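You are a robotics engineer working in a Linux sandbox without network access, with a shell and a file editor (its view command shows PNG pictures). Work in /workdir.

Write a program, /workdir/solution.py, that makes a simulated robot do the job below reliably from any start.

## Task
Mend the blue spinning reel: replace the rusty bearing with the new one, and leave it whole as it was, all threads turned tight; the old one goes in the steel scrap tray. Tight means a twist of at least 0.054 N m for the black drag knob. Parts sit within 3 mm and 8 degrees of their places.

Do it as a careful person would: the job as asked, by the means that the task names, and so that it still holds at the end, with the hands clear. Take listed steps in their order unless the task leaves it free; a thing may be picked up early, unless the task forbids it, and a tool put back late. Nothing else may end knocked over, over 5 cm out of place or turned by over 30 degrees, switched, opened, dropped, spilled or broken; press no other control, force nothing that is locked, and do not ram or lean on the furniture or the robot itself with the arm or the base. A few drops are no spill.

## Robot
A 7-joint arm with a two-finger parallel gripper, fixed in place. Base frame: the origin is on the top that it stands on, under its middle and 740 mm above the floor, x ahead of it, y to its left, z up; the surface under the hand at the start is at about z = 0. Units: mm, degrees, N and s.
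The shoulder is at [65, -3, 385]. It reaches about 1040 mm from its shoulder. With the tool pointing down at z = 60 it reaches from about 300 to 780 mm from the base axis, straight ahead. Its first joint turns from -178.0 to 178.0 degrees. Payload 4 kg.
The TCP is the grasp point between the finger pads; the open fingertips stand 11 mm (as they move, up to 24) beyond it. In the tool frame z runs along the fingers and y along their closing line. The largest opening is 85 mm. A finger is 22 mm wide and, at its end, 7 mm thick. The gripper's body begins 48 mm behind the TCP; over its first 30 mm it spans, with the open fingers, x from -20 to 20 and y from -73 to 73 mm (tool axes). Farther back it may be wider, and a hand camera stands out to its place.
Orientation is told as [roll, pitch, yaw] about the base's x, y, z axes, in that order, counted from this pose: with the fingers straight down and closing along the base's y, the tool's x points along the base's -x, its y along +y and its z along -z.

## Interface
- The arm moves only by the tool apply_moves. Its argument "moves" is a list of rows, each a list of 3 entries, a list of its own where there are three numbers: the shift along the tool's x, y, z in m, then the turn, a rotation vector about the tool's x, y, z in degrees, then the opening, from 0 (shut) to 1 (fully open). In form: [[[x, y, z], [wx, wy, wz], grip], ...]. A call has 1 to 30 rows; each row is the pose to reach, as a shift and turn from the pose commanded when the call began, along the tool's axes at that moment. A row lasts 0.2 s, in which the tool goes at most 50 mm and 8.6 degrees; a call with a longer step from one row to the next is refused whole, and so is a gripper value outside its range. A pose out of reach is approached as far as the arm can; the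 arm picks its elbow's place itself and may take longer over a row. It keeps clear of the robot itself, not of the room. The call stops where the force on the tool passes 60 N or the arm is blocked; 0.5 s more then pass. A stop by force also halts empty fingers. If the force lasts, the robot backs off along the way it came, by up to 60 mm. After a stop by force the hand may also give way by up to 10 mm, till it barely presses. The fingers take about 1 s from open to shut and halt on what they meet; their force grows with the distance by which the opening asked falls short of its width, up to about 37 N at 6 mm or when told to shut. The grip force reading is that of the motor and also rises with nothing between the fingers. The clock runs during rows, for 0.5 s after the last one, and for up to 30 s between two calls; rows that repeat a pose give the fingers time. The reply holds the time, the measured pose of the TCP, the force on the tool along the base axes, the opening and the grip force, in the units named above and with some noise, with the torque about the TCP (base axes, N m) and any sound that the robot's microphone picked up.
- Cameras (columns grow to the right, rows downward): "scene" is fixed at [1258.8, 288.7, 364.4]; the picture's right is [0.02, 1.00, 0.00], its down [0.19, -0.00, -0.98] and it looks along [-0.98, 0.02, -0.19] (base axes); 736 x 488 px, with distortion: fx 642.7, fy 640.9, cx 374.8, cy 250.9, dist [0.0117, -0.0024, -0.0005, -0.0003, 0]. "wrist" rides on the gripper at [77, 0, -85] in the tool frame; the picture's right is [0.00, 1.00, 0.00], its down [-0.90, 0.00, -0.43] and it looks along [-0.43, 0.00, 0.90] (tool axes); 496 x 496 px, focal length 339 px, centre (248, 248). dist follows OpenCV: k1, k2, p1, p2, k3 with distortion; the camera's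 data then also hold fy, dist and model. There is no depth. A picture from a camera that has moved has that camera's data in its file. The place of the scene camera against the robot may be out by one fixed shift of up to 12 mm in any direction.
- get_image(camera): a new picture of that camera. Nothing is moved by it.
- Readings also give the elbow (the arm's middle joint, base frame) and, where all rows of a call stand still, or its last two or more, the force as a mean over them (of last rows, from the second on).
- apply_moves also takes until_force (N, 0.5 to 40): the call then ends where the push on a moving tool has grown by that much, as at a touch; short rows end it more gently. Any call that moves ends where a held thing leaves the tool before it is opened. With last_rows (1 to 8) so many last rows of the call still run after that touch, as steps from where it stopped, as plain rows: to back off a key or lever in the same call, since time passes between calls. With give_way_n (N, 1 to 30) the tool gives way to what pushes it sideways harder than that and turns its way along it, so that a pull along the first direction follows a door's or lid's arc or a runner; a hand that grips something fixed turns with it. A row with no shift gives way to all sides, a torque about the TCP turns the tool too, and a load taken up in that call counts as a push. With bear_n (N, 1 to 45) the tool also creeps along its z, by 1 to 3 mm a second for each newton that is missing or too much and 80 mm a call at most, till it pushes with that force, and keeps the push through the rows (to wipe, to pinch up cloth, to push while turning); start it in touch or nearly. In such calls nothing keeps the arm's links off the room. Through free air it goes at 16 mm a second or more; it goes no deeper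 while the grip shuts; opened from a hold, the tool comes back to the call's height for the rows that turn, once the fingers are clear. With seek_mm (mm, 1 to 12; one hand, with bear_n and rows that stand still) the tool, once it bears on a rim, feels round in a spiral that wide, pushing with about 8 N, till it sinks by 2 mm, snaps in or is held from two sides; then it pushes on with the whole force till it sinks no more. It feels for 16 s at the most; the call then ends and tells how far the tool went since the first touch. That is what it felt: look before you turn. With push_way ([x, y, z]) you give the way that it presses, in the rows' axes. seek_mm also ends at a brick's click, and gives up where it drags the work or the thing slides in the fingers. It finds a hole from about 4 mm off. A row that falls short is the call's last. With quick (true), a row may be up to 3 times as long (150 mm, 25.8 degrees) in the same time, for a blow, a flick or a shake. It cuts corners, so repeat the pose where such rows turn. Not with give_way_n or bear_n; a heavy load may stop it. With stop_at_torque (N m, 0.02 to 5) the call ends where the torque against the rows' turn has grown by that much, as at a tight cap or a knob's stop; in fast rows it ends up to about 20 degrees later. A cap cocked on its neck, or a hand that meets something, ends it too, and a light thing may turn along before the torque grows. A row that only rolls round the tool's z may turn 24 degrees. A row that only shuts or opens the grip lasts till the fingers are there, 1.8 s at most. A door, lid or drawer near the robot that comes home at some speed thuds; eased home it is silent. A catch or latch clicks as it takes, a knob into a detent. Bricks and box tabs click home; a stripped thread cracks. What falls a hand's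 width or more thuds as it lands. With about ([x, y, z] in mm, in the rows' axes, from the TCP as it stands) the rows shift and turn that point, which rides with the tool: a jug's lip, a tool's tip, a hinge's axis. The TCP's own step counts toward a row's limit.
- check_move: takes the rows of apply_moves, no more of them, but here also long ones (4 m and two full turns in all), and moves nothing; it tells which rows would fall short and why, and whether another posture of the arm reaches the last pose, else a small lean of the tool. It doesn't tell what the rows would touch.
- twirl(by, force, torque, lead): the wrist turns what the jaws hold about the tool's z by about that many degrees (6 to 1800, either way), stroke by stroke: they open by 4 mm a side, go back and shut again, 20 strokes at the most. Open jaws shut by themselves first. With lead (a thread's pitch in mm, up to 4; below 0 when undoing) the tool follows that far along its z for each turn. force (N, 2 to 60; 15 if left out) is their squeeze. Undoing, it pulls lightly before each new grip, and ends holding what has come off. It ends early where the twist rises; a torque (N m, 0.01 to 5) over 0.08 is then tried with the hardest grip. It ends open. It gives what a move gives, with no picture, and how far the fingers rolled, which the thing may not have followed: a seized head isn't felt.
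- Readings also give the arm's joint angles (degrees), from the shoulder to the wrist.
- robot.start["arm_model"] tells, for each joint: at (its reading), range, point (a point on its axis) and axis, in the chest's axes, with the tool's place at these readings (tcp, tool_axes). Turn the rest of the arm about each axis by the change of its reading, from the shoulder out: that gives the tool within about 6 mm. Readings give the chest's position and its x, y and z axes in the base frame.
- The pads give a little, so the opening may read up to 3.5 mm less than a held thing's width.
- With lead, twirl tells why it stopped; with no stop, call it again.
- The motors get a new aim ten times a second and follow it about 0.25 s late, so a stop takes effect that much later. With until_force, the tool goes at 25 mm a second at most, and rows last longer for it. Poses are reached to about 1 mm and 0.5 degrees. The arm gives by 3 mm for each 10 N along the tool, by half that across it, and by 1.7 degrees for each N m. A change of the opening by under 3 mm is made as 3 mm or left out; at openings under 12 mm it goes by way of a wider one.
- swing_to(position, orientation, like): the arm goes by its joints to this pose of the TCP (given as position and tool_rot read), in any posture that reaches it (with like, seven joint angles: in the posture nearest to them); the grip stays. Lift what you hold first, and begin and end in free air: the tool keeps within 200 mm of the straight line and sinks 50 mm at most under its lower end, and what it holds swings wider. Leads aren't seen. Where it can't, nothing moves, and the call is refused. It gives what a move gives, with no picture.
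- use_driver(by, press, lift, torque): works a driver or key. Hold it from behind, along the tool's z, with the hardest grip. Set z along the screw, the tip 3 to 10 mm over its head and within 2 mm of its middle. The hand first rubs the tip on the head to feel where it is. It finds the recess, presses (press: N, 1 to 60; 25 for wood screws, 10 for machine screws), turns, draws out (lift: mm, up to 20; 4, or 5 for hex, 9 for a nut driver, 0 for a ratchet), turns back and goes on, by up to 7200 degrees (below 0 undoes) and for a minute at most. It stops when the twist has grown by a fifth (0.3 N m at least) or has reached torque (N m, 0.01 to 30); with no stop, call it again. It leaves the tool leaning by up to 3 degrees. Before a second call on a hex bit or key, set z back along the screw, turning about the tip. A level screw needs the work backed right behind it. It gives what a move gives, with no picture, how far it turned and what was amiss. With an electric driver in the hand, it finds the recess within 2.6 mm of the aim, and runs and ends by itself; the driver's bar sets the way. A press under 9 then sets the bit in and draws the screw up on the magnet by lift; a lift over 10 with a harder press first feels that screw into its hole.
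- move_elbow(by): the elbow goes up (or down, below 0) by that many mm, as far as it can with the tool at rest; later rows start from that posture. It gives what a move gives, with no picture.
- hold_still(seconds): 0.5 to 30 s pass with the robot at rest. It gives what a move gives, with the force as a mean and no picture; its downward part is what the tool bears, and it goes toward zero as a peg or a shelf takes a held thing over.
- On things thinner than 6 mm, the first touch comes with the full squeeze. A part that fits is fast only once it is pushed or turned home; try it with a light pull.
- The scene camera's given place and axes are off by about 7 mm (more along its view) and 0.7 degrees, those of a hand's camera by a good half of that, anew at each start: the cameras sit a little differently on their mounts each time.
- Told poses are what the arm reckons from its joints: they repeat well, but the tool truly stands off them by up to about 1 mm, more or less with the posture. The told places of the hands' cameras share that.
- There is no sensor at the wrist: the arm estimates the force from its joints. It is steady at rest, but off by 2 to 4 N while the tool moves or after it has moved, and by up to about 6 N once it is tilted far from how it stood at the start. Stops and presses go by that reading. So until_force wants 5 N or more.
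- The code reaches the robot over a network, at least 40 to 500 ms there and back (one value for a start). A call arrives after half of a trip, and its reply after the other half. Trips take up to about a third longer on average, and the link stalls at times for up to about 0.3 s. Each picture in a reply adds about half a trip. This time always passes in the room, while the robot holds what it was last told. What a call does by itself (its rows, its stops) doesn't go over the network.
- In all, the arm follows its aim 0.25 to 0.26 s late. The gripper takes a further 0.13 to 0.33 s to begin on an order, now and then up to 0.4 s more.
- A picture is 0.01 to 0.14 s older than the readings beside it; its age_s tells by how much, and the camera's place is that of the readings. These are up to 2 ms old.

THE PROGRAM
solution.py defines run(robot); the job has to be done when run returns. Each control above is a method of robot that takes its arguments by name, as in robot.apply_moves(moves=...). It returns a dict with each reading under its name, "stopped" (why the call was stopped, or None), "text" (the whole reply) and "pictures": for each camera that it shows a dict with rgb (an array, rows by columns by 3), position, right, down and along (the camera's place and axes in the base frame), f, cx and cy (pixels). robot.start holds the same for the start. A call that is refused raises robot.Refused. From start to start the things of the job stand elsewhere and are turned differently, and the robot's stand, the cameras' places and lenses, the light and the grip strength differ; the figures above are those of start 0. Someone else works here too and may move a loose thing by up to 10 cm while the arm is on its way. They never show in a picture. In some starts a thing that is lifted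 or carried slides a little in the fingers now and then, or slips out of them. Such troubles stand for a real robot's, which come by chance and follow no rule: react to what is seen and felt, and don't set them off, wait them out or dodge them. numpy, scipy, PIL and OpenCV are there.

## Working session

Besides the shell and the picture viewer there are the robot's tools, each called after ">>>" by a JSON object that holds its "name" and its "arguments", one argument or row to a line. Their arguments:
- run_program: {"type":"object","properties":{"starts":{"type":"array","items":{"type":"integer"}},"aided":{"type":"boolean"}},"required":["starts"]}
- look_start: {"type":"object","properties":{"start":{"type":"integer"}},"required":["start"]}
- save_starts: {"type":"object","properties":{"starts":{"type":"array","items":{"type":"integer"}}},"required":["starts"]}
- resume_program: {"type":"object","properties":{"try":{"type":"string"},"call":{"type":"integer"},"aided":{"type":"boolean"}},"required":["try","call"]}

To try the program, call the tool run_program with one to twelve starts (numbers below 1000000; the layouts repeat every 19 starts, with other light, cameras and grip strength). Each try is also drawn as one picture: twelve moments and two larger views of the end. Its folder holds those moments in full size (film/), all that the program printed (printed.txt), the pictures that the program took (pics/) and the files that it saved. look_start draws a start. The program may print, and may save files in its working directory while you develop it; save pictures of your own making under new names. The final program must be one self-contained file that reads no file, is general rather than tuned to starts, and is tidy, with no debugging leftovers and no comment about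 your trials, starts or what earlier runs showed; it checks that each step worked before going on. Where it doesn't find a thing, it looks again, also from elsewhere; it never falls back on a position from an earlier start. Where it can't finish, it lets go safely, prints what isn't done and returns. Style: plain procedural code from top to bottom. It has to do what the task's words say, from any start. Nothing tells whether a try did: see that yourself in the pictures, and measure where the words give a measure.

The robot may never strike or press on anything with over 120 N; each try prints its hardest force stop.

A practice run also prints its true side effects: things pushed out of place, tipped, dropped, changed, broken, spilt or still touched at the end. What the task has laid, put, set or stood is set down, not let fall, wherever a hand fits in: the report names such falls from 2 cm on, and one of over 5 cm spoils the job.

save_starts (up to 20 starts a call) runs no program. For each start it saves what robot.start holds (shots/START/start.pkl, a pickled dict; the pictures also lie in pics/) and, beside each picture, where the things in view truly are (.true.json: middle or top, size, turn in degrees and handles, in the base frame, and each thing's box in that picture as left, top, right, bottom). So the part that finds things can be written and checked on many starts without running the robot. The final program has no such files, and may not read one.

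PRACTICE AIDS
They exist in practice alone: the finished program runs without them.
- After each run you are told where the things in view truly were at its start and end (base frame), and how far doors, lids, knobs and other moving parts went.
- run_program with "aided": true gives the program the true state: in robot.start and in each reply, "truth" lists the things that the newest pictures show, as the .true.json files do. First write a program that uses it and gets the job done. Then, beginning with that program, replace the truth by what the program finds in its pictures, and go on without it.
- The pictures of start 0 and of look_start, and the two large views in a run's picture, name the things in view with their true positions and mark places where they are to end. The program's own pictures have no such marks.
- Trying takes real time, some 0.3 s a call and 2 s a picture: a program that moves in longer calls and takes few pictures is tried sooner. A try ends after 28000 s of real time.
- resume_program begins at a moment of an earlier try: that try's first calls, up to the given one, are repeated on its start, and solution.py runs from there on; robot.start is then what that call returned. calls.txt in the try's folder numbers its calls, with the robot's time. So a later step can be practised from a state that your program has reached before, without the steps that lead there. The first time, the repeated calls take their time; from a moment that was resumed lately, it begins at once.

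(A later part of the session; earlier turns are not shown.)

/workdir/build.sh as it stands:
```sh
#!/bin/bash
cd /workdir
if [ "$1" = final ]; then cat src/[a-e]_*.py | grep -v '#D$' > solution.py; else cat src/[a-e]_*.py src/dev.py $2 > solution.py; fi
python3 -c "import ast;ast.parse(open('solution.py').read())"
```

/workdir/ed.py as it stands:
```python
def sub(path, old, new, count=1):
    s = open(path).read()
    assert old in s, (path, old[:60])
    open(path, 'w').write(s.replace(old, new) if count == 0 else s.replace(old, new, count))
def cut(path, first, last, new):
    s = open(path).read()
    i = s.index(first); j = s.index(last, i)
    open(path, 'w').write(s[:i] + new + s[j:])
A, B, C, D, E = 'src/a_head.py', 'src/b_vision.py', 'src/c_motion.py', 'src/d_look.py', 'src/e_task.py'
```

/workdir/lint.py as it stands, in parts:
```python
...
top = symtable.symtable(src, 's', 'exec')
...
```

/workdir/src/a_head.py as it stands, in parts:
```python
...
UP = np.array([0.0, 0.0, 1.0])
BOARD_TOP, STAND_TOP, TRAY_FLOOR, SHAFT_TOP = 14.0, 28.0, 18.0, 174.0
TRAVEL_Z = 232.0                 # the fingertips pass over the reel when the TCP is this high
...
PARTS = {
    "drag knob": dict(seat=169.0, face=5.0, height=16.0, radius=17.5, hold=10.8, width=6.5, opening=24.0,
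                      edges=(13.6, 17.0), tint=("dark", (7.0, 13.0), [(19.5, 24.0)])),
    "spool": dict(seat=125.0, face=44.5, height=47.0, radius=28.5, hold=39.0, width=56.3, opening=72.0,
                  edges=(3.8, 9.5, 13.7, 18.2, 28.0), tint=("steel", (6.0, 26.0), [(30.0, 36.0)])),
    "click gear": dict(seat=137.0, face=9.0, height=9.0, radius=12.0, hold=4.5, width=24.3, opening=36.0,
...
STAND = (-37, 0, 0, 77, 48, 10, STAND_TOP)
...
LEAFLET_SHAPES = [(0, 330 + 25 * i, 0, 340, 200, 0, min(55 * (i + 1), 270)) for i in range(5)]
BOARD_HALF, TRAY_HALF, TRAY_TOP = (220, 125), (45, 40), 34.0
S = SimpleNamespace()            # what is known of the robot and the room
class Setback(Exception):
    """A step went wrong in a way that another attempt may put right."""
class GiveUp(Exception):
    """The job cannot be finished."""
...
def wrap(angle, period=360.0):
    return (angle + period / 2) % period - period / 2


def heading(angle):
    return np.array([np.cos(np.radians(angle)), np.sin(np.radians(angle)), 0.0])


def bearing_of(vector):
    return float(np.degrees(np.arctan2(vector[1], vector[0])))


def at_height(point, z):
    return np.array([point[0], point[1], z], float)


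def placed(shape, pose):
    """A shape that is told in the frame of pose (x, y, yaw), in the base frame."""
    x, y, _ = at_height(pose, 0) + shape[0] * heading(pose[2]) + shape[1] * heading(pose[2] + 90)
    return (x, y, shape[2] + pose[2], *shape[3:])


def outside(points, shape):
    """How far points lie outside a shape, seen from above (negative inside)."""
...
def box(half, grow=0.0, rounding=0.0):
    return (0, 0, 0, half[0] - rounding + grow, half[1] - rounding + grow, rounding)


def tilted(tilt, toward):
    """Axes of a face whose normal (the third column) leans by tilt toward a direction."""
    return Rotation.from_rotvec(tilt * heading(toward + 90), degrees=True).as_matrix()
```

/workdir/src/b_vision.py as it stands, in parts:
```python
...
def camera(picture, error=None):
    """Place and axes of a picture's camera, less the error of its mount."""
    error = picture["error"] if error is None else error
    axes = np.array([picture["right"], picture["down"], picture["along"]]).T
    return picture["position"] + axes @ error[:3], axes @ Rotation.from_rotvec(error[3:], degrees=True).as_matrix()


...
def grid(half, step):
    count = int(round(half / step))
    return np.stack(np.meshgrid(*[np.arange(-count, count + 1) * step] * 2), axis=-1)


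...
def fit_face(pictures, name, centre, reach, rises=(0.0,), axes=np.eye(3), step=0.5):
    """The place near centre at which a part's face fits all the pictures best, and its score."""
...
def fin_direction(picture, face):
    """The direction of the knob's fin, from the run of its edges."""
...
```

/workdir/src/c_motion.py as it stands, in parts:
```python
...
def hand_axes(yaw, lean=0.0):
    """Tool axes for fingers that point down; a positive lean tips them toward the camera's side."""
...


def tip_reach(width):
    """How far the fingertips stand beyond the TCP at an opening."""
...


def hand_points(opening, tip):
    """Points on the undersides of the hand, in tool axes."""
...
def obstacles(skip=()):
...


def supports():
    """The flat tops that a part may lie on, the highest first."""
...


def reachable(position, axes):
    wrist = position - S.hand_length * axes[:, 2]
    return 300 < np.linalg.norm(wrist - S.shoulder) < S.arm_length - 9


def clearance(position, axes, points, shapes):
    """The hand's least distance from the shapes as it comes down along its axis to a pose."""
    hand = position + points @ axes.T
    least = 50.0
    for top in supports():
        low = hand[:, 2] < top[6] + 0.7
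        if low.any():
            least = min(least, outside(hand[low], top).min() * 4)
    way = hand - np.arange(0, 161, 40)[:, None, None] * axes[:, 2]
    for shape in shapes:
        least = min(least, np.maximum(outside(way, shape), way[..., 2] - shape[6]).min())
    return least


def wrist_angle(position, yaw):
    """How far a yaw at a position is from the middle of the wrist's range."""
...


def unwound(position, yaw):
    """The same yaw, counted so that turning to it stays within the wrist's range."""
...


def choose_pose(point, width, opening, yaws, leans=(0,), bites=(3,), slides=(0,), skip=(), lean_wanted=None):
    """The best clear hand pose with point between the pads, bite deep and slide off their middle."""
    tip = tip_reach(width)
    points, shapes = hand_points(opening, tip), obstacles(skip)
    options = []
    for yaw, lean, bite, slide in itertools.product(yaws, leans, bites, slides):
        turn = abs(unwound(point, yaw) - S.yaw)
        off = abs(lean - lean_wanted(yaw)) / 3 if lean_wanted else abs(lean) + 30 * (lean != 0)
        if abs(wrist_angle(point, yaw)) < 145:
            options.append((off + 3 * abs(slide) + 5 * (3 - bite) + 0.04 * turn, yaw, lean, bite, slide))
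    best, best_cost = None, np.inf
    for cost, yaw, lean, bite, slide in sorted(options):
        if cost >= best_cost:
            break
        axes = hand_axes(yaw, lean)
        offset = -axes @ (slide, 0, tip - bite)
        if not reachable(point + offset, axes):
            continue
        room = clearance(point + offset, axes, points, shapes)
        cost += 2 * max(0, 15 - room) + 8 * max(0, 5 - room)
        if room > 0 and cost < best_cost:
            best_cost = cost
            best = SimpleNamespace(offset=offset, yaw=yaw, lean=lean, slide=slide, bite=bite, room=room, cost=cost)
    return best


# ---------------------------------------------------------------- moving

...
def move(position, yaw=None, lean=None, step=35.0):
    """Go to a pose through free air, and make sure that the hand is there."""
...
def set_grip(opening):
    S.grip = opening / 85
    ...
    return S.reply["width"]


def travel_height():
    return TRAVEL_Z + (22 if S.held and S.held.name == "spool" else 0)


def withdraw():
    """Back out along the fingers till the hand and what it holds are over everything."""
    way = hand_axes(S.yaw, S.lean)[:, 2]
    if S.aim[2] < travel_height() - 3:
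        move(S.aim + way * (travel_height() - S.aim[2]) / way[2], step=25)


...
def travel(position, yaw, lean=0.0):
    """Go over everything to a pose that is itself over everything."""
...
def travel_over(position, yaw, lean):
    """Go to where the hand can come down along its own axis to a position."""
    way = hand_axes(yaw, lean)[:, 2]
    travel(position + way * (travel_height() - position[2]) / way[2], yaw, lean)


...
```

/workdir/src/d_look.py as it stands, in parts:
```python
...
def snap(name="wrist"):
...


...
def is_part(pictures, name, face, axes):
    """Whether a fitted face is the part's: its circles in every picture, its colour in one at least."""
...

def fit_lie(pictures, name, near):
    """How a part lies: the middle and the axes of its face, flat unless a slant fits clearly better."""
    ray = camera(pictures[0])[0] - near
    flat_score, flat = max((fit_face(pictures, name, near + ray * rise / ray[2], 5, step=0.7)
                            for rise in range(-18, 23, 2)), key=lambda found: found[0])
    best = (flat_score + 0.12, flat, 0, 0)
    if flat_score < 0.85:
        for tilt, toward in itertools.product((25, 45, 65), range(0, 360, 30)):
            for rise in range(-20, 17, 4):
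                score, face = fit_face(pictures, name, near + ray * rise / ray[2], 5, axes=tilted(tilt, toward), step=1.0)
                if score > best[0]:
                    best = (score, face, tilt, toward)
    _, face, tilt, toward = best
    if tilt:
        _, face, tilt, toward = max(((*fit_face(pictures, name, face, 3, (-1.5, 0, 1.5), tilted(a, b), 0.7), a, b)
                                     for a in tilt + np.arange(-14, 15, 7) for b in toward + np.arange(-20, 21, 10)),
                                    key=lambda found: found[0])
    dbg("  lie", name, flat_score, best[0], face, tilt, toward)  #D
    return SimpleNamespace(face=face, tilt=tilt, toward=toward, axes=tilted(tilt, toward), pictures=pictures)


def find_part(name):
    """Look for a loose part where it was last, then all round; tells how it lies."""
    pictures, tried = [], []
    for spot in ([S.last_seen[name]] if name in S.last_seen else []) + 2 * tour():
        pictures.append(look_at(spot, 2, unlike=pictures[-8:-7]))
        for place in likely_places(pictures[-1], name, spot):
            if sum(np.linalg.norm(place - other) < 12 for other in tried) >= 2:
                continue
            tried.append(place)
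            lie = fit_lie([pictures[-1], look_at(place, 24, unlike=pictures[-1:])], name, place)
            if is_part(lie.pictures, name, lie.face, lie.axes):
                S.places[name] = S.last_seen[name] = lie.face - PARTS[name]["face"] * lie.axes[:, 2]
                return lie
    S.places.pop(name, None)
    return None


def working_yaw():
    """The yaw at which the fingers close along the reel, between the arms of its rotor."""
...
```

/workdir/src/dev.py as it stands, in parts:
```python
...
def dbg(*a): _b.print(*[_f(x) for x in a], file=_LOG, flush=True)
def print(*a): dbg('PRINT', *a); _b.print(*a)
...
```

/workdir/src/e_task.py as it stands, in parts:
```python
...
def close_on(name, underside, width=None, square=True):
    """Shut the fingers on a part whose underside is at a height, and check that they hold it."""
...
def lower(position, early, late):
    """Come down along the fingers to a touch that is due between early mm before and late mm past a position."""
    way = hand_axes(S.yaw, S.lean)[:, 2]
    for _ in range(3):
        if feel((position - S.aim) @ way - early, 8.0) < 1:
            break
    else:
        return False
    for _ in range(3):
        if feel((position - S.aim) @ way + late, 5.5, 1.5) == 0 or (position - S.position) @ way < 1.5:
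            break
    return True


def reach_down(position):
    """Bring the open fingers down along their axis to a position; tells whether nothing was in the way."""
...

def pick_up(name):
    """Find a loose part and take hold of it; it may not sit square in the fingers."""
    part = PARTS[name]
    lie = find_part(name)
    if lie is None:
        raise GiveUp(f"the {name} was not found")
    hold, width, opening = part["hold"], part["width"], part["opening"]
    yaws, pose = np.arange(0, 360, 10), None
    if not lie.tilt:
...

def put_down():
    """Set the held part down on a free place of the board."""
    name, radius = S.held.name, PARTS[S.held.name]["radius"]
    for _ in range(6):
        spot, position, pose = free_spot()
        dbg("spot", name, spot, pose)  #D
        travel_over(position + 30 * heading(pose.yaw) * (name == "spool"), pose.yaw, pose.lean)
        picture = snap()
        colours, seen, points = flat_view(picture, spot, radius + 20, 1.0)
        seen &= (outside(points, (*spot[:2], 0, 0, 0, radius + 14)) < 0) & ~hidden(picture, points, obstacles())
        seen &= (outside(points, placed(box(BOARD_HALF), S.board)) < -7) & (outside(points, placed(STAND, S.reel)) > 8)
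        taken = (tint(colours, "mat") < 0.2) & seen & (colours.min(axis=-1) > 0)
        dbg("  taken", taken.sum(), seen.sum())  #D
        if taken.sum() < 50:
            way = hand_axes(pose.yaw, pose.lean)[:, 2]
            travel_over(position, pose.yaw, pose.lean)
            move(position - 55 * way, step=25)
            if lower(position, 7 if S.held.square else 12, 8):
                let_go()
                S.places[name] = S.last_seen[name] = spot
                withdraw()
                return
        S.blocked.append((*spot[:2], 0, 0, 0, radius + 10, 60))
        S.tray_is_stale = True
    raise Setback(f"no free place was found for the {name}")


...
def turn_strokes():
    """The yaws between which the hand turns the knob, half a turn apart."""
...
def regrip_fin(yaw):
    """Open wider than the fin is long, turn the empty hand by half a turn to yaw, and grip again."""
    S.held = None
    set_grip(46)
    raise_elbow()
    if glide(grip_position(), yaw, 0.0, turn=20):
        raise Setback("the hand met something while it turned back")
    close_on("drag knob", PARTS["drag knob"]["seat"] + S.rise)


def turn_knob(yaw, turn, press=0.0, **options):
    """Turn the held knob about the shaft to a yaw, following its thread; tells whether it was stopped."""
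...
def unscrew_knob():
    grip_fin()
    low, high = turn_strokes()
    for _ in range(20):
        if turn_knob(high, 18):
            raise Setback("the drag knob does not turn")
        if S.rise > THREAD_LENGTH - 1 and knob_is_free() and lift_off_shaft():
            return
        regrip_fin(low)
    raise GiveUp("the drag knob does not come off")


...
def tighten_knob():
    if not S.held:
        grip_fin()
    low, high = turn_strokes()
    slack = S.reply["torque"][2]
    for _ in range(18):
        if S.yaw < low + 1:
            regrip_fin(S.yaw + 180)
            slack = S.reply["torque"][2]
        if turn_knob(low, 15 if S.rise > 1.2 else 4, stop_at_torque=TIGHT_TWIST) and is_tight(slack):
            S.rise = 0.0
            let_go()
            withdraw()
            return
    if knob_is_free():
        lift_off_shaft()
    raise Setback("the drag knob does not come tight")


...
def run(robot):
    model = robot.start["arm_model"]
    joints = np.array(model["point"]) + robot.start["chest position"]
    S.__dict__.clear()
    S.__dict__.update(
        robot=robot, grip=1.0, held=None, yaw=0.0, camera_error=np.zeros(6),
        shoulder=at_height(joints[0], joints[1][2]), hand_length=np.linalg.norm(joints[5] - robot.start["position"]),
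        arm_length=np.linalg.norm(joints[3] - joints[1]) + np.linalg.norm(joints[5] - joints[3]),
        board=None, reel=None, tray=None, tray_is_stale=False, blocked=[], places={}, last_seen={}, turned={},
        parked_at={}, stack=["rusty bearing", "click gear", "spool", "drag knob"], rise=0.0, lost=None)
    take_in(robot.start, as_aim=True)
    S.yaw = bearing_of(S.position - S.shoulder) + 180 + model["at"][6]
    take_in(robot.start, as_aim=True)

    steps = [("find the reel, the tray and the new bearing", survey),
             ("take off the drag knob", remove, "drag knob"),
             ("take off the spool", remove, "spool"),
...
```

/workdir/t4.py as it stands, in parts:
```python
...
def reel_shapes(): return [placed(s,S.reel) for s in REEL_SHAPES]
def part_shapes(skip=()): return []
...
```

```bash
cd /workdir; python3 - <<'EOF'
from ed import *
cut(D, 'def fit_lie(', 'def find_part', '''def fit_lie(pictures, name, near):
    """How a part lies: the middle and the axes of its face, flat unless a slant fits clearly better."""
    ray = (camera(pictures[0])[0] - near) / (camera(pictures[0])[0] - near)[2]
    flat_score, flat = max((fit_face(pictures, name, near + ray * rise, 5, step=0.7) for rise in range(-20, 23, 2)),
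                           key=lambda found: found[0])
    best = (flat_score + 0.12, flat, 0, 0)
    if flat_score < 0.85:
        for tilt, toward, rise in itertools.product((25, 45, 65), range(0, 360, 30), range(-20, 17, 4)):
            score, face = fit_face(pictures, name, near + ray * rise, 5, axes=tilted(tilt, toward), step=1.0)
            if score > best[0]:
                best = (score, face, tilt, toward)
    _, face, tilt, toward = best
    if tilt:
        _, face, tilt, toward = max(((*fit_face(pictures, name, face, 3, (-1.5, 0, 1.5), tilted(a, b), 0.7), a, b)
                                     for a in tilt + np.arange(-14, 15, 7) for b in toward + np.arange(-20, 21, 10)),
                                    key=lambda found: found[0])
    else:                                                    # a flat part rests on the top that it is nearest to
        rises = [top[6] + PARTS[name]["face"] - face[2] for top in supports() if outside(face, top) < 3]
        _, face = fit_face(pictures, name, face + ray * next((rise for rise in rises if -4 < rise < 7), 1.5), 3)
    dbg("  lie", name, flat_score, best[0], flat, face, tilt, toward)  #D
    return SimpleNamespace(face=face, tilt=tilt, toward=toward, axes=tilted(tilt, toward), pictures=pictures)


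''')
cut(C, 'def choose_pose(', '# -----', '''def choose_pose(point, width, opening, yaws, leans=(0,), bites=(3,), slides=(0,), skip=(), lean_wanted=None):
    """The best clear hand pose with point between the pads, bite deep and slide off their middle."""
    tip = tip_reach(width)
    points, shapes = hand_points(opening, tip), obstacles(skip)
    options = []
    for yaw, lean, bite, slide in itertools.product(yaws, leans, bites, slides):
        turn = abs(unwound(point, yaw) - S.yaw)
        off = 0.7 * abs(lean - lean_wanted(yaw)) if lean_wanted else abs(lean) + 30 * (lean != 0)
        if abs(wrist_angle(point, yaw)) < 145:
            options.append((off + 3 * abs(slide) + 8 * (3 - bite) + 0.04 * turn, yaw, lean, bite, slide))
    best, best_cost = None, np.inf
    for cost, yaw, lean, bite, slide in sorted(options):
        if cost >= best_cost:
            break
        axes = hand_axes(yaw, lean)
        offset = -axes @ (slide, 0, tip - bite)
        if not (reachable(point + offset, axes) and reachable(over(point + offset, axes), axes)):
            continue
        room = clearance(point + offset, axes, points, shapes)
        cost += 2 * max(0, 15 - room) + 8 * max(0, 5 - room)
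        if room > 0 and cost < best_cost:
            best_cost = cost
            best = SimpleNamespace(offset=offset, yaw=yaw, lean=lean, slide=slide, bite=bite, room=room, cost=cost)
    return best


''')
sub(C, '''def travel_height():
    return TRAVEL_Z + (22 if S.held and S.held.name == "spool" else 0)


''', '')
sub(C, '''def clearance(position''', '''def travel_height():
    return TRAVEL_Z + (22 if S.held and S.held.name == "spool" else 0)


def over(position, axes):
    """Where the hand's axis through a position meets the height of travel."""
    return position + axes[:, 2] * (travel_height() - position[2]) / axes[2, 2]


def clearance(position''')
sub(C, '''    way = hand_axes(S.yaw, S.lean)[:, 2]
    if S.aim[2] < travel_height() - 3:
        move(S.aim + way * (travel_height() - S.aim[2]) / way[2], step=25)''', '''    if S.aim[2] < travel_height() - 3:
        move(over(S.aim, hand_axes(S.yaw, S.lean)), step=25)''')
sub(C, '''    way = hand_axes(yaw, lean)[:, 2]
    travel(position + way * (travel_height() - position[2]) / way[2], yaw, lean)''', '''    travel(over(position, hand_axes(yaw, lean)), yaw, lean)''')

cut(E, 'def pick_up(name)', 'def put_down', '''def plan_grip(name, lie):
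    """A hand pose to take a loose part; it is a square one, if there is room for that."""
    part = PARTS[name]
    hold, width, opening = part["hold"], part["width"], part["opening"]
    all_round = np.arange(0, 360, 10)
    if not lie.tilt:
        if name == "drag knob":
            choices = [fin_direction(lie.pictures[-1], lie.face) + np.array([0, 180])]
        else:                                                # as it was set down, so that it goes back as it was
            choices = [[S.parked_at[name]]] * (name in S.parked_at) + [all_round]
        for yaws in choices:
            pose = choose_pose(lie.face + (hold - part["face"]) * UP, width, opening, yaws, skip=(name,))
            if pose and pose.room > 3:
                return SimpleNamespace(**vars(pose), hold=hold, width=width, opening=opening, square=True)
    if name == "drag knob":                                  # by its rim, since the fin is badly placed
        hold, width, opening = 3.5, 35.0, 47.0
    pose = choose_pose(lie.face + (hold - part["face"]) * lie.axes[:, 2], width, opening,
                       (lie.toward, lie.toward + 180) if lie.tilt else all_round, range(-35, 36, 5), (3, 1.5),
                       (0, -3, 3, -6, 6), (name,), (lambda yaw: slope_along(lie, yaw)) if lie.tilt else None)
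    if pose is None:
        raise Setback(f"there is no room to grip the {name}")
    return SimpleNamespace(**vars(pose), hold=hold, width=width, opening=opening, square=False)


def slope_along(lie, yaw):
    """The lean of a hand at a yaw that stands square to a part's face."""
    return lie.tilt * np.cos(np.radians(yaw - lie.toward))


def pick_up(name):
    """Find a loose part and take hold of it; it may not sit square in the fingers."""
    part = PARTS[name]
    lie = find_part(name)
    if lie is None:
        raise GiveUp(f"the {name} was not found")
    grip = plan_grip(name, lie)
    dbg("grasp", name, grip)  #D
    way = hand_axes(grip.yaw, grip.lean)[:, 2]
    to_grip = (grip.hold - part["face"]) * lie.axes[:, 2] + grip.offset
    travel_over(lie.face + to_grip, grip.yaw, grip.lean)
    set_grip(grip.opening + 6)
    move(lie.face + to_grip - 55 * way)

    picture = snap()
    _, face = fit_face([picture], name, lie.face, 5, axes=lie.axes)
    if not is_part([picture, lie.pictures[-1]], name, face, lie.axes):
        raise Setback(f"the {name} is no longer where it was")
    if name == "drag knob" and grip.square:
        move(S.aim, S.yaw + wrap(fin_direction(picture, face) - S.yaw, 180))
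    set_grip(grip.opening)
    move(face + to_grip - 35 * way)
    if not reach_down(face + to_grip):
        S.tray_is_stale = True
        raise Setback(f"the fingers met something beside the {name}")
    close_on(name, face[2] - part["face"], grip.width, grip.square)
    vars(S.held).update(lean=grip.lean - slope_along(lie, grip.yaw), slide=grip.slide, bite=grip.bite, hold=grip.hold)
    move(S.aim - 25 * way, step=8)


def free_spot():
    """A place on the board for the held part, near the shaft and apart from other things, with a hand pose."""
    held, part = S.held, PARTS[S.held.name]
    offsets = grid(220, 10).reshape(-1, 2)
    spots = at_height(S.board, BOARD_TOP) + offsets @ (heading(S.board[2]), heading(S.board[2] + 90))
    spots = spots[outside(spots, placed(box(BOARD_HALF), S.board)) < -part["radius"] - 6]
    cost = np.linalg.norm(spots[:, :2] - S.reel[:2], axis=1)
    tray = [] if S.tray is None else [placed((*box(TRAY_HALF), TRAY_TOP), S.tray)]
    gaps = [(shape, 48 if held.name == "spool" or shape[6] > 50 else 30) for shape in tray + part_shapes() + S.blocked]
    gaps += [(shape, 14 if held.square else 60) for shape in reel_shapes()] + [(placed(STAND, S.reel), 14)]
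    for shape, wanted in gaps:
        gap = outside(spots, shape) - part["radius"]
        cost += 5 * np.maximum(wanted - gap, 0) + 1e4 * (gap < 8)
    cost += 60 * (outside(spots, placed(LEAFLET_SHAPES[0], S.reel)) < 75)
    yaws, leans = S.yaw + np.arange(-180, 180, 15), (0,) if held.square else range(-35, 36, 5)
    best = None
    for index in np.argsort(cost)[:150]:
        if cost[index] > 1e4 or (best and cost[index] > best[0]):
            break
        pose = choose_pose(spots[index] + part["hold"] * UP, part["width"], part["opening"], yaws)
        if pose is None or pose.room < 6:                    # it could not be picked up squarely from there
            continue
        point = spots[index] + held.hold * UP
        if not held.square:
            point += 2 * UP
            pose = choose_pose(point, held.width, held.width + 14, yaws, leans, (held.bite,), (held.slide,),
                               lean_wanted=lambda yaw: held.lean)
        if pose and (not best or cost[index] + 3 * pose.cost < best[0]):
            best = (cost[index] + 3 * pose.cost, spots[index], point + pose.offset, pose)
    if best is None:
        raise GiveUp(f"there is no room on the board for the {held.name}")
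    return best[1:]


''')
sub(E, 'turn_knob(high, 18)', 'turn_knob(high, 13)')
sub(E, 'yaw, 0.0, turn=20)', 'yaw, 0.0, turn=13)')
sub(E, '15 if S.rise > 1.2', '13 if S.rise > 1.2')
EOF
./build.sh; python3 lint.py; python3 -c "
import json;d=json.load(open('shots/13/pics/'+sorted(__import__('os').listdir('shots/13/pics'))[0].replace('.json','.true.json').replace('.png','.true.json'))) if 0 else None"; ls shots/13 shots/13/pics; cat t4.py | head -60
```

```text
unused local rise fit_face
unused local length tray_walls
unused local width tray_walls
unused local z turn_knob
unused local shaft turn_knob
unused local high tighten_knob
unused local __init__ _Wrap
unused local __getattr__ _Wrap
unused local std call
unused []
S attrs not initialised ['__dict__', 'aim', 'aim_axes', 'axes', 'lean', 'position', 'reply']
long lines [1370, 1372, 1382, 1383, 1385]
shots/13:
pics
start.pkl

shots/13/pics:
000_scene.json
000_scene.png
000_scene.true.json
000_wrist.json
000_wrist.png
000_wrist.true.json
import pickle,json,time,sys
exec(open('src/a_head.py').read()+open('src/b_vision.py').read())
np.set_printoptions(suppress=True, precision=1, linewidth=160)
def reel_shapes(): return [placed(s,S.reel) for s in REEL_SHAPES]
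def part_shapes(skip=()): return []
def prep(p,wrist=True,err=np.zeros(6)):
    c=np.ones(p['rgb'].shape[:2],np.uint8)
    if wrist: c[300:,:150]=0; c[300:,350:]=0
    return dict(p,clear=c,error=err)
for s in range(19):
    t={}
    for c in ['scene','wrist']:
        for x in json.load(open(f'shots/{s}/pics/000_{c}.true.json'))['things']: t[x['name']]=x
    k=t['black drag knob']; true=np.array([*k['centre'][:2],k['yaw']]); bd=np.array(placed((-10,-15,0),true))
    P=pickle.load(open(f'shots/{s}/start.pkl','rb'))['pictures']
    m=mat_middle(prep(P['scene'],False)); w=prep(P['wrist']); t0=time.time()
    a,b=fit_board(w,m); c,r=fit_reel(w,m); S.reel=true; S.board=bd
    d,tr=fit_tray(w,bd,280); T=t['scrap']
    print(s,(m-bd)[:2],'board %.2f'%a,wrap(b-bd,180),'reel %.2f'%c,wrap(r-true),'tray %.2f'%d,tr[:2]-T['top'][:2],round(wrap(tr[2]-T['yaw'],180)),'%.1f'%(time.time()-t0))
err=np.array([-4.3,.54,-.56,-.04,-.06,-.06])
L=lambda f: prep(pickle.load(open(f+'.pkl','rb'))['pic'],False,err)
d='runs/009_start0/'
for f,n,c in [('runs/002_start0/knob0','drag knob',(407,315,174)),('runs/002_start0/knob1','drag knob',(407,315,174)),('runs/002_start0/knob2','drag knob',(407,315,174)),(d+'bare','drag knob',(410,170,19)),(d+'spool_hover','drag knob',(410,170,19)),(d+'spool_hover','spool',(456,216,58.5)),(d+'spool_on','spool',(407,315,169.5)),(d+'gear_hover','click gear',(502,262,23)),(d+'bare','click gear',(502,262,23)),(d+'gear_on','click gear',(407,315,146)),(d+'new_hover','new bearing',(489.5,397,23)),(d+'bare','new bearing',(489.5,397,23)),(d+'new_on','new bearing',(407,315,137)),(d+'rusty_on','rusty bearing',(407,315,137)),(d+'in_tray','rusty bearing',(571,434,27)),(d+'bare','collar',(407,315,128))]:
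    p=L(f); c=np.array(c,float); t0=time.time(); sc,x=fit_face([p],n,c,12); t1=time.time()-t0
    ci,co,_=face_scores(p,n,x,1,.5); s2,x2=fit_face([p],n,c,12,np.arange(-10,10.1,1))
    others=[round(fit_face([p],m,c,12)[0],2) for m in PARTS if m!=n]
    print(f.split('/')[-1],n,'%.2f (%.2f %.2f)'%(sc,ci[2,2],co[2,2]),x-c,'z',(x2-c)[2],others,'%.3f'%t1, round(fin_direction(p,x)) if 'knob' in n else '')
```

```bash
cd /workdir; cat > t5.py <<'EOF'
import pickle, json, time, sys, glob
exec(''.join(open(f).read() for f in sorted(glob.glob('src/[a-e]_*.py'))))
def dbg(*a): pass
np.set_printoptions(suppress=True, precision=0, linewidth=160)
def setup(s):
    t = {}
    for c in ['scene', 'wrist']:
        for x in json.load(open(f'shots/{s}/pics/000_{c}.true.json'))['things']: t[x['name']] = x
    st = pickle.load(open(f'shots/{s}/start.pkl', 'rb'))
    model = st['arm_model']; joints = np.array(model['point']) + st['chest position']
    k = t['black drag knob']; reel = np.array([*k['centre'][:2], k['yaw']], float)
    T = t['scrap']
    S.__dict__.clear()
    S.__dict__.update(held=None, shoulder=at_height(joints[0], joints[1][2]), hand_length=np.linalg.norm(joints[5] - st["position"]),
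        arm_length=np.linalg.norm(joints[3] - joints[1]) + np.linalg.norm(joints[5] - joints[3]), reel=reel, board=np.array(placed((-10, -15, 0), reel)),
        tray=np.array([*T['top'][:2], T['yaw']], float), blocked=[], places={}, parked_at={}, yaw=0., stack=[], rise=0)
    return t
def P(p): return None if p is None else 'y%d l%d s%d b%s r%.0f' % (wrap(p.yaw - S.reel[2]), p.lean, p.slide, p.bite, p.room)
def uv(p): return '(%d,%d)' % ((p[:2] - S.reel[:2]) @ heading(S.reel[2])[:2], (p[:2] - S.reel[:2]) @ heading(S.reel[2] + 90)[:2])
def hold(name, **k):
    S.held = SimpleNamespace(name=name, width=PARTS[name]['width'], square=True, lean=0, slide=0, bite=3, hold=PARTS[name]['hold']); vars(S.held).update(k)
if __name__ == '__main__':
  for s in [int(a) for a in sys.argv[1:]] or range(19):
    t = setup(s); t0 = time.time(); b = t['new bearing']
    c = np.array(b['centre'], float); tilt = b['tilt']
    S.places['new bearing'] = c - 4.5 * UP
    out = ['%2d' % s, 'reach %d' % np.linalg.norm(S.reel[:2] - S.shoulder[:2]), 'wrist %d' % wrist_angle(at_height(S.reel, 0), working_yaw())]
    for name in ('drag knob', 'spool', 'click gear'):
        S.yaw = working_yaw() if name != 'drag knob' else turn_strokes()[1]
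        hold(name); spot, pos, pose = free_spot(); S.places[name] = spot; S.parked_at[name] = pose.yaw
        out.append(name[-4:] + uv(spot) + P(pose))
    hold('rusty bearing'); poses = []
    for u, v in itertools.product((0, -12, 12), (0, -9, 9)):
        point = at_height(placed((u, v, 0), S.tray), TRAY_FLOOR + 7)
        pose = choose_pose(point, 20, 31, S.yaw + np.arange(-180, 180, 15), range(-30, 31, 5), lean_wanted=lambda yaw: 0)
        if pose: poses.append((pose.cost + 0.3 * np.hypot(u, v), pose))
    out.append('tray' + uv(S.tray) + str(P(min(poses, key=lambda o: o[0])[1]) if poses else None))
    S.held = None
    toward = 0
    if tilt > 5:
        d = c[:2] - S.board[:2]; toward = min([S.board[2] + 90 * i for i in range(4)], key=lambda a: -(d @ heading(a)[:2] - BOARD_HALF[int(round((a - S.board[2]) / 90)) % 2]))
    ax = tilted(tilt if tilt > 5 else 0, toward)
    face = c + 4.5 * ax[:, 2]
    if tilt <= 5: face[2] = 23 if c[2] > 12 else 9
    lie = SimpleNamespace(face=face, tilt=tilt if tilt > 5 else 0, toward=toward, axes=ax)
    try:
        g = plan_grip('new bearing', lie); out.append('NEW' + uv(c) + 'z%d ' % c[2] + P(g) + (' sq' if g.square else ' NONSQ'))
        del S.places['new bearing']
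        if not g.square:
            S.yaw = g.yaw; hold('new bearing', square=False, lean=g.lean - slope_along(lie, g.yaw), slide=g.slide, bite=g.bite)
            spot, pos, pose = free_spot(); out.append('-> ' + uv(spot) + P(pose) + ' held lean %d' % S.held.lean)
    except (Setback, GiveUp) as e: out.append('NEW' + uv(c) + repr(e))
    print(' | '.join(out), '%.1fs' % (time.time() - t0))
EOF
python3 t5.py
```

```text
Traceback (most recent call last):
  File "/workdir/t5.py", line 47, in <module>
    g = plan_grip('new bearing', lie); out.append('NEW' + uv(c) + 'z%d ' % c[2] + P(g) + (' sq' if g.square else ' NONSQ'))
  File "<string>", line 873, in plan_grip
KeyError: 'new bearing'
```

```bash
cd /workdir; python3 - <<'EOF'
from ed import *
sub(E, '''        else:                                                # as it was set down, so that it goes back as it was
            choices = [[S.parked_at[name]]] * (name in S.parked_at) + [all_round]
''', '''        else:                                                # as it was set down, so that it goes back as it was
            choices = [[S.parked_at[name]], all_round] if name in S.parked_at else [all_round]
''')
EOF
python3 t5.py
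```

```text
 0 | reach 468 | wrist -87 | knob(-20,-115)y-152 l0 s0 b3 r15 | pool(79,-94)y90 l0 s0 b3 r14 | gear(-80,-85)y90 l0 s0 b3 r14 | tray(202,-32)y150 l0 s0 b3 r10 | NEW(115,0)z18 y135 l0 s-6 b3 r4 NONSQ | -> (129,25)y150 l0 s-6 b3 r20 held lean 0 4.1s
 1 | reach 564 | wrist 49 | knob(-59,-95)y100 l0 s0 b3 r16 | pool(110,25)y165 l0 s0 b3 r13 | gear(30,-115)y60 l0 s0 b3 r15 | tray(207,-67)y15 l0 s0 b3 r10 | NEW(83,-137)z18 y100 l0 s0 b3 r16 sq 3.7s
 2 | reach 568 | wrist -55 | knob(39,-114)y-124 l0 s0 b3 r14 | pool(-130,-104)y90 l0 s0 b3 r34 | gear(99,-94)y75 l0 s0 b3 r14 | tray(127,-4)y135 l0 s0 b3 r9 | NEW(-38,-94)z18 y25 l0 s0 b3 r7 sq 1.6s
 3 | reach 568 | wrist -55 | knob(-50,-104)y-169 l0 s0 b3 r15 | pool(99,-24)y135 l0 s0 b3 r13 | gear(-110,-84)y75 l0 s0 b3 r14 | tray(61,-149)y90 l0 s0 b3 r10 | NEW(177,-89)z18 y105 l10 s0 b1.5 r23 NONSQ | -> (149,45)y105 l10 s0 b1.5 r17 held lean 10 3.1s
 4 | reach 498 | wrist -56 | knob(-20,-114)y-153 l0 s0 b3 r15 | pool(-120,-104)y90 l0 s0 b3 r33 | gear(99,-84)y90 l0 s0 b3 r20 | tray(176,1)y90 l0 s0 b3 r10 | NEW(70,-126)z18 y85 l0 s0 b3 r21 sq 2.5s
 5 | reach 479 | wrist -69 | knob(70,-105)y-110 l0 s0 b3 r15 | pool(-40,-105)y105 l0 s0 b3 r19 | gear(130,-64)y90 l0 s0 b3 r17 | tray(150,20)y90 l0 s0 b3 r10 | NEW(196,-122)z18 y90 l0 s0 b3 r34 sq 2.4s
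 6 | reach 483 | wrist -75 | knob(49,-114)y-119 l0 s0 b3 r16 | pool(-50,-104)y90 l0 s0 b3 r18 | gear(110,-75)y105 l0 s0 b3 r15 | tray(196,-134)y150 l0 s0 b3 r10 | NEW(159,-41)z18 y85 l0 s0 b3 r18 sq 3.8s
 7 | reach 568 | wrist -55 | knob(-50,-104)y-169 l0 s0 b3 r15 | pool(-170,15)y120 l0 s0 b3 r17 | gear(19,-114)y135 l0 s0 b3 r15 | tray(137,7)y45 l0 s0 b3 r10 | NEW(79,-118)z18 y85 l0 s0 b3 r17 sq 2.1s
 8 | reach 563 | wrist 49 | knob(-40,-105)y100 l0 s0 b3 r16 | pool(59,-105)y75 l0 s0 b3 r16 | gear(-110,-85)y75 l0 s0 b3 r15 | tray(150,19)y90 l0 s0 b3 r10 | NEW(203,-59)z18 y90 l0 s0 b3 r18 sq 2.4s
 9 | reach 540 | wrist -59 | knob(59,-114)y-120 l0 s0 b3 r15 | pool(109,-4)y150 l0 s0 b3 r13 | gear(-60,-94)y90 l0 s0 b3 r17 | tray(211,-96)y-180 l10 s0 b3 r9 | NEW(6,-88)z18 y85 l-10 s0 b1.5 r6 NONSQ | -> (-10,-114)y115 l-10 s0 b1.5 r18 held lean -10 4.4s
10 | reach 564 | wrist 49 | knob(-39,-105)y100 l0 s0 b3 r16 | pool(60,-104)y75 l0 s0 b3 r16 | gear(-109,-85)y75 l0 s0 b3 r15 | tray(135,23)y60 l0 s0 b3 r9 | NEW(187,-107)z18 y90 l0 s0 b3 r27 sq 2.7s
11 | reach 568 | wrist -55 | knob(-50,-104)y-169 l0 s0 b3 r15 | pool(-170,-14)y60 l0 s0 b3 r17 | gear(29,-114)y60 l0 s0 b3 r16 | tray(128,12)y-180 l0 s0 b3 r9 | NEW(114,-101)z18 y85 l5 s-3 b3 r27 NONSQ | -> (89,-94)y85 l5 s-3 b3 r16 held lean 5 3.4s
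12 | reach 517 | wrist -64 | knob(-40,-114)y-160 l0 s0 b3 r19 | pool(89,-44)y150 l0 s0 b3 r13 | gear(29,-114)y60 l0 s0 b3 r16 | tray(144,-152)y105 l5 s0 b3 r10 | NEW(125,33)z18 y-125 l0 s0 b3 r12 sq 2.2s
13 | reach 563 | wrist 49 | knob(-59,-95)y100 l0 s0 b3 r16 | pool(30,-105)y90 l0 s0 b3 r13 | gear(-160,54)y90 l0 s0 b3 r15 | tray(129,-18)y120 l0 s0 b3 r9 | NEW(120,-148)z11 y90 l-10 s-6 b3 r14 NONSQ | -> (120,-104)y-45 l35 s-6 b3 r15 held lean 42 6.5s
14 | reach 489 | wrist -48 | knob(-40,-114)y-161 l0 s0 b3 r20 | pool(59,-104)y75 l0 s0 b3 r16 | gear(-100,-84)y90 l0 s0 b3 r14 | tray(149,19)y90 l0 s0 b3 r10 | NEW(164,-57)z18 y85 l0 s0 b3 r18 sq 2.5s
15 | reach 540 | wrist -59 | knob(-40,-114)y-165 l0 s0 b3 r17 | pool(-140,-94)y90 l0 s0 b3 r31 | gear(109,-104)y120 l0 s0 b3 r18 | tray(153,-9)y105 l0 s0 b3 r10 | NEW(56,-89)z18 y155 l0 s-6 b3 r4 NONSQ | -> (29,-114)y140 l0 s-6 b3 r20 held lean 0 2.9s
16 | reach 563 | wrist 49 | knob(-39,-105)y100 l0 s0 b3 r16 | pool(60,-104)y75 l0 s0 b3 r16 | gear(-109,-85)y75 l0 s0 b3 r15 | tray(207,-112)y60 l0 s0 b3 r10 | NEW(106,4)z18 y-180 l-15 s3 b1.5 r14 NONSQ | -> (150,-4)y-90 l-15 s3 b1.5 r15 held lean -15 9.6s
17 | reach 483 | wrist -75 | knob(49,-114)y-119 l0 s0 b3 r16 | pool(-50,-104)y90 l0 s0 b3 r18 | gear(109,-64)y105 l0 s0 b3 r15 | tray(149,19)y90 l0 s0 b3 r10 | NEW(144,-164)z4 y85 l0 s0 b3 r37 sq 2.7s
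18 | reach 564 | wrist 49 | knob(-59,-95)y100 l0 s0 b3 r16 | pool(110,-14)y135 l0 s0 b3 r13 | gear(130,-104)y105 l0 s0 b3 r15 | tray(42,-141)y105 l0 s0 b3 r10 | NEW(126,-168)z4 y130 l0 s0 b3 r4 sq 3.4s
```

```bash
cd /workdir; python3 - <<'EOF'
from ed import *
cut(C, 'def reachable(', 'def travel_height', '''def reachable(position, axes):
    """Whether the arm, with its elbow up, is long enough for a pose and need not bend its wrist too far."""
    upper_arm, forearm, hand = S.links
    to_wrist = position - hand * axes[:, 2] - S.shoulder
    distance = np.linalg.norm(to_wrist)
    if not 300 < distance < upper_arm + forearm - 9:
        return False
    droop = np.arccos((distance ** 2 + forearm ** 2 - upper_arm ** 2) / (2 * distance * forearm))
    slope = np.arcsin(to_wrist[2] / distance) - droop
    return (np.cos(slope) * heading(bearing_of(to_wrist)) + np.sin(slope) * UP) @ axes[:, 2] > np.cos(np.radians(111))


''')
sub(E, '''        shoulder=at_height(joints[0], joints[1][2]), hand_length=np.linalg.norm(joints[5] - robot.start["position"]),
        arm_length=np.linalg.norm(joints[3] - joints[1]) + np.linalg.norm(joints[5] - joints[3]),
''', '''        shoulder=at_height(joints[0], joints[1][2]),
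        links=np.linalg.norm(np.diff([*joints[1::2], robot.start["position"]], axis=0), axis=1),
''')
sub(E, "(0,) if held.square else range(-35, 36, 5)", "(0,) if held.square else range(-25, 26, 5)")
sub('t5.py', '''hand_length=np.linalg.norm(joints[5] - st["position"]),
        arm_length=np.linalg.norm(joints[3] - joints[1]) + np.linalg.norm(joints[5] - joints[3]),''', '''links=np.linalg.norm(np.diff([*joints[1::2], st["position"]], axis=0), axis=1),''')
EOF
python3 t5.py 3 9 11 13 16; python3 - <<'EOF'
import sys; sys.argv=['x']
exec(open('/workdir/t5.py').read().split("if __name__")[0])
setup(0); print(S.links, S.shoulder)
for z in (25,60,232,300,400):
    print(z, max(x for x in range(300,900) if reachable(np.array([x,0,z]),hand_axes(0))))
EOF
./build.sh; python3 lint.py | grep -v "unused local"
```

```text
 3 | reach 568 | wrist -55 | knob(-50,-104)y-169 l0 s0 b3 r15 | pool(99,-24)y135 l0 s0 b3 r13 | gear(-110,-84)y75 l0 s0 b3 r14 | tray(61,-149)y90 l0 s0 b3 r10 | NEW(177,-89)z18 y105 l10 s0 b1.5 r23 NONSQ | -> (149,45)y105 l10 s0 b1.5 r17 held lean 10 3.0s
 9 | reach 540 | wrist -59 | knob(59,-114)y-120 l0 s0 b3 r15 | pool(109,-4)y150 l0 s0 b3 r13 | gear(-60,-94)y90 l0 s0 b3 r17 | tray(211,-96)y-180 l10 s0 b3 r9 | NEW(6,-88)z18 y85 l-10 s0 b1.5 r6 NONSQ | -> (-10,-114)y115 l-10 s0 b1.5 r18 held lean -10 4.4s
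11 | reach 568 | wrist -55 | knob(-50,-104)y-169 l0 s0 b3 r15 | pool(-170,-14)y60 l0 s0 b3 r17 | gear(29,-114)y60 l0 s0 b3 r16 | tray(128,12)y-180 l0 s0 b3 r9 | NEW(114,-101)z18 y85 l5 s-3 b3 r27 NONSQ | -> (89,-94)y85 l5 s-3 b3 r16 held lean 5 3.3s
13 | reach 563 | wrist 49 | knob(-59,-95)y100 l0 s0 b3 r16 | pool(30,-105)y90 l0 s0 b3 r13 | gear(-160,54)y90 l0 s0 b3 r15 | tray(129,-18)y120 l0 s0 b3 r9 | NEW(120,-148)z11 y90 l-10 s-6 b3 r14 NONSQ | -> (130,-114)y105 l25 s-6 b3 r16 held lean 42 5.8s
16 | reach 563 | wrist 49 | knob(-39,-105)y100 l0 s0 b3 r16 | pool(60,-104)y75 l0 s0 b3 r16 | gear(-109,-85)y75 l0 s0 b3 r15 | tray(207,-112)y60 l0 s0 b3 r10 | NEW(106,4)z18 y-180 l-15 s3 b1.5 r14 NONSQ | -> (150,-4)y-90 l-15 s3 b1.5 r15 held lean -15 8.8s
[421. 314. 310.] [ 60.   0. 385.]
25 784
60 786
232 769
300 750
400 709
unused []
S attrs not initialised ['__dict__', 'aim', 'aim_axes', 'axes', 'lean', 'position', 'reply']
long lines [1377, 1379, 1389, 1390, 1392]
```

>>> {"name": "run_program", "arguments": {
  "starts": [0,13,9,3],
  "aided": true
}}

```text
start 0: the program ran to its end; ended at 499 s after 317 calls; force stops 0; side effects: none; picture: runs/014_start0/film.png
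truly, at the start (base frame, mm): new bearing middle [489.0, 397.0, 18.0], turned 172.0 degrees; spool with green line middle [407.0, 315.0, 148.0], turned 45.0 degrees; black drag knob middle [407.0, 315.0, 177.0], turned 45.0 degrees; scrap top [573.0, 435.0, 18.0], turned -73.0 degrees; spinning reel leaflet middle [137.0, 423.0, 133.0], turned 40.0 degrees; blue spinning reel middle [368.0, 305.0, 94.0], turned 45.0 degrees; reel service board middle [410.0, 297.0, 7.0], turned 45.0 degrees
truly, at the end (base frame, mm): spool with green line middle [406.0, 316.0, 148.0], turned 45.0 degrees; black drag knob middle [499.0, 240.0, 22.0], turned 88.0 degrees; rusty bearing middle [573.0, 437.0, 22.0], turned 105.0 degrees; scrap top [573.0, 435.0, 18.0], turned -73.0 degrees; blue spinning reel middle [368.0, 305.0, 94.0], turned 45.0 degrees; reel service board middle [410.0, 297.0, 7.0], turned 45.0 degrees; spinning reel leaflet middle [137.0, 423.0, 133.0], turned 40.0 degrees
Stopped: the drag knob was not found. Not done: screw the drag knob tight.

start 13: the program ran to its end; ended at 624 s after 342 calls; force stops 0; side effects: none; picture: runs/014_start13/film.png
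truly, at the start (base frame, mm): new bearing middle [370.0, 514.0, 11.0], turned 155.0 degrees; spool with green line middle [490.0, 365.0, 148.0], turned 180.0 degrees; black drag knob middle [490.0, 365.0, 177.0], turned 180.0 degrees; scrap top [361.0, 384.0, 18.0], turned 5.0 degrees; steel scrap tray middle [361.0, 384.0, 24.0], turned 5.0 degrees
truly, at the end (base frame, mm): spool with green line middle [490.0, 365.0, 148.0], turned -180.0 degrees; black drag knob middle [490.0, 365.0, 177.0], turned -7.0 degrees; rusty bearing middle [360.0, 381.0, 22.0], turned -135.0 degrees; scrap top [361.0, 384.0, 18.0], turned 5.0 degrees; blue spinning reel middle [523.0, 345.0, 94.0], turned 180.0 degrees; steel scrap tray middle [361.0, 384.0, 24.0], turned 5.0 degrees; reel service board middle [500.0, 380.0, 7.0], turned 180.0 degrees; spinning reel leaflet middle [544.0, 104.0, 133.0], turned -179.0 degrees
The drag knob is tight: 0.36 N m.
The reel is mended.

start 9: the program ran to its end; ended at 528 s after 331 calls; force stops 0; side effects: none; picture: runs/014_start9/film.png
truly, at the start (base frame, mm): new bearing middle [650.0, 80.0, 18.0], turned -85.0 degrees; spool with green line middle [583.0, 138.0, 148.0], turned 45.0 degrees; black drag knob middle [583.0, 138.0, 177.0], turned 45.0 degrees; scrap top [801.0, 219.0, 18.0], turned 146.0 degrees; blue spinning reel middle [545.0, 128.0, 94.0], turned 45.0 degrees; reel service board middle [587.0, 120.0, 7.0], turned 45.0 degrees
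truly, at the end (base frame, mm): spool with green line middle [584.0, 139.0, 148.0], turned 45.0 degrees; black drag knob middle [623.0, 22.0, 22.0], turned 60.0 degrees; rusty bearing middle [822.0, 239.0, 14.0], turned -29.0 degrees; scrap top [803.0, 220.0, 17.0], turned 146.0 degrees; blue spinning reel middle [546.0, 129.0, 94.0], turned 45.0 degrees
the click gear is no longer where it was; trying again
Stopped: the drag knob was not found. Not done: screw the drag knob tight.

start 3: the program ran to its end; ended at 492 s after 312 calls; force stops 0; side effects: none; picture: runs/014_start3/film.png
truly, at the start (base frame, mm): new bearing middle [808.0, 165.0, 18.0], turned 43.0 degrees; spool with green line middle [619.0, 103.0, 148.0], turned 45.0 degrees; black drag knob middle [619.0, 103.0, 177.0], turned 45.0 degrees; scrap top [768.0, 41.0, 16.0], turned -141.0 degrees; spinning reel leaflet middle [502.0, 345.0, 133.0], turned 47.0 degrees; blue spinning reel middle [580.0, 93.0, 94.0], turned 45.0 degrees; reel service board middle [622.0, 85.0, 7.0], turned 45.0 degrees
truly, at the end (base frame, mm): spool with green line middle [619.0, 103.0, 148.0], turned 45.0 degrees; black drag knob middle [658.0, -9.0, 22.0], turned 55.0 degrees; rusty bearing middle [766.0, 47.0, 22.0], turned 45.0 degrees; scrap top [769.0, 40.0, 16.0], turned -141.0 degrees; blue spinning reel middle [581.0, 93.0, 94.0], turned 45.0 degrees
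Stopped: the drag knob was not found. Not done: screw the drag knob tight.
```

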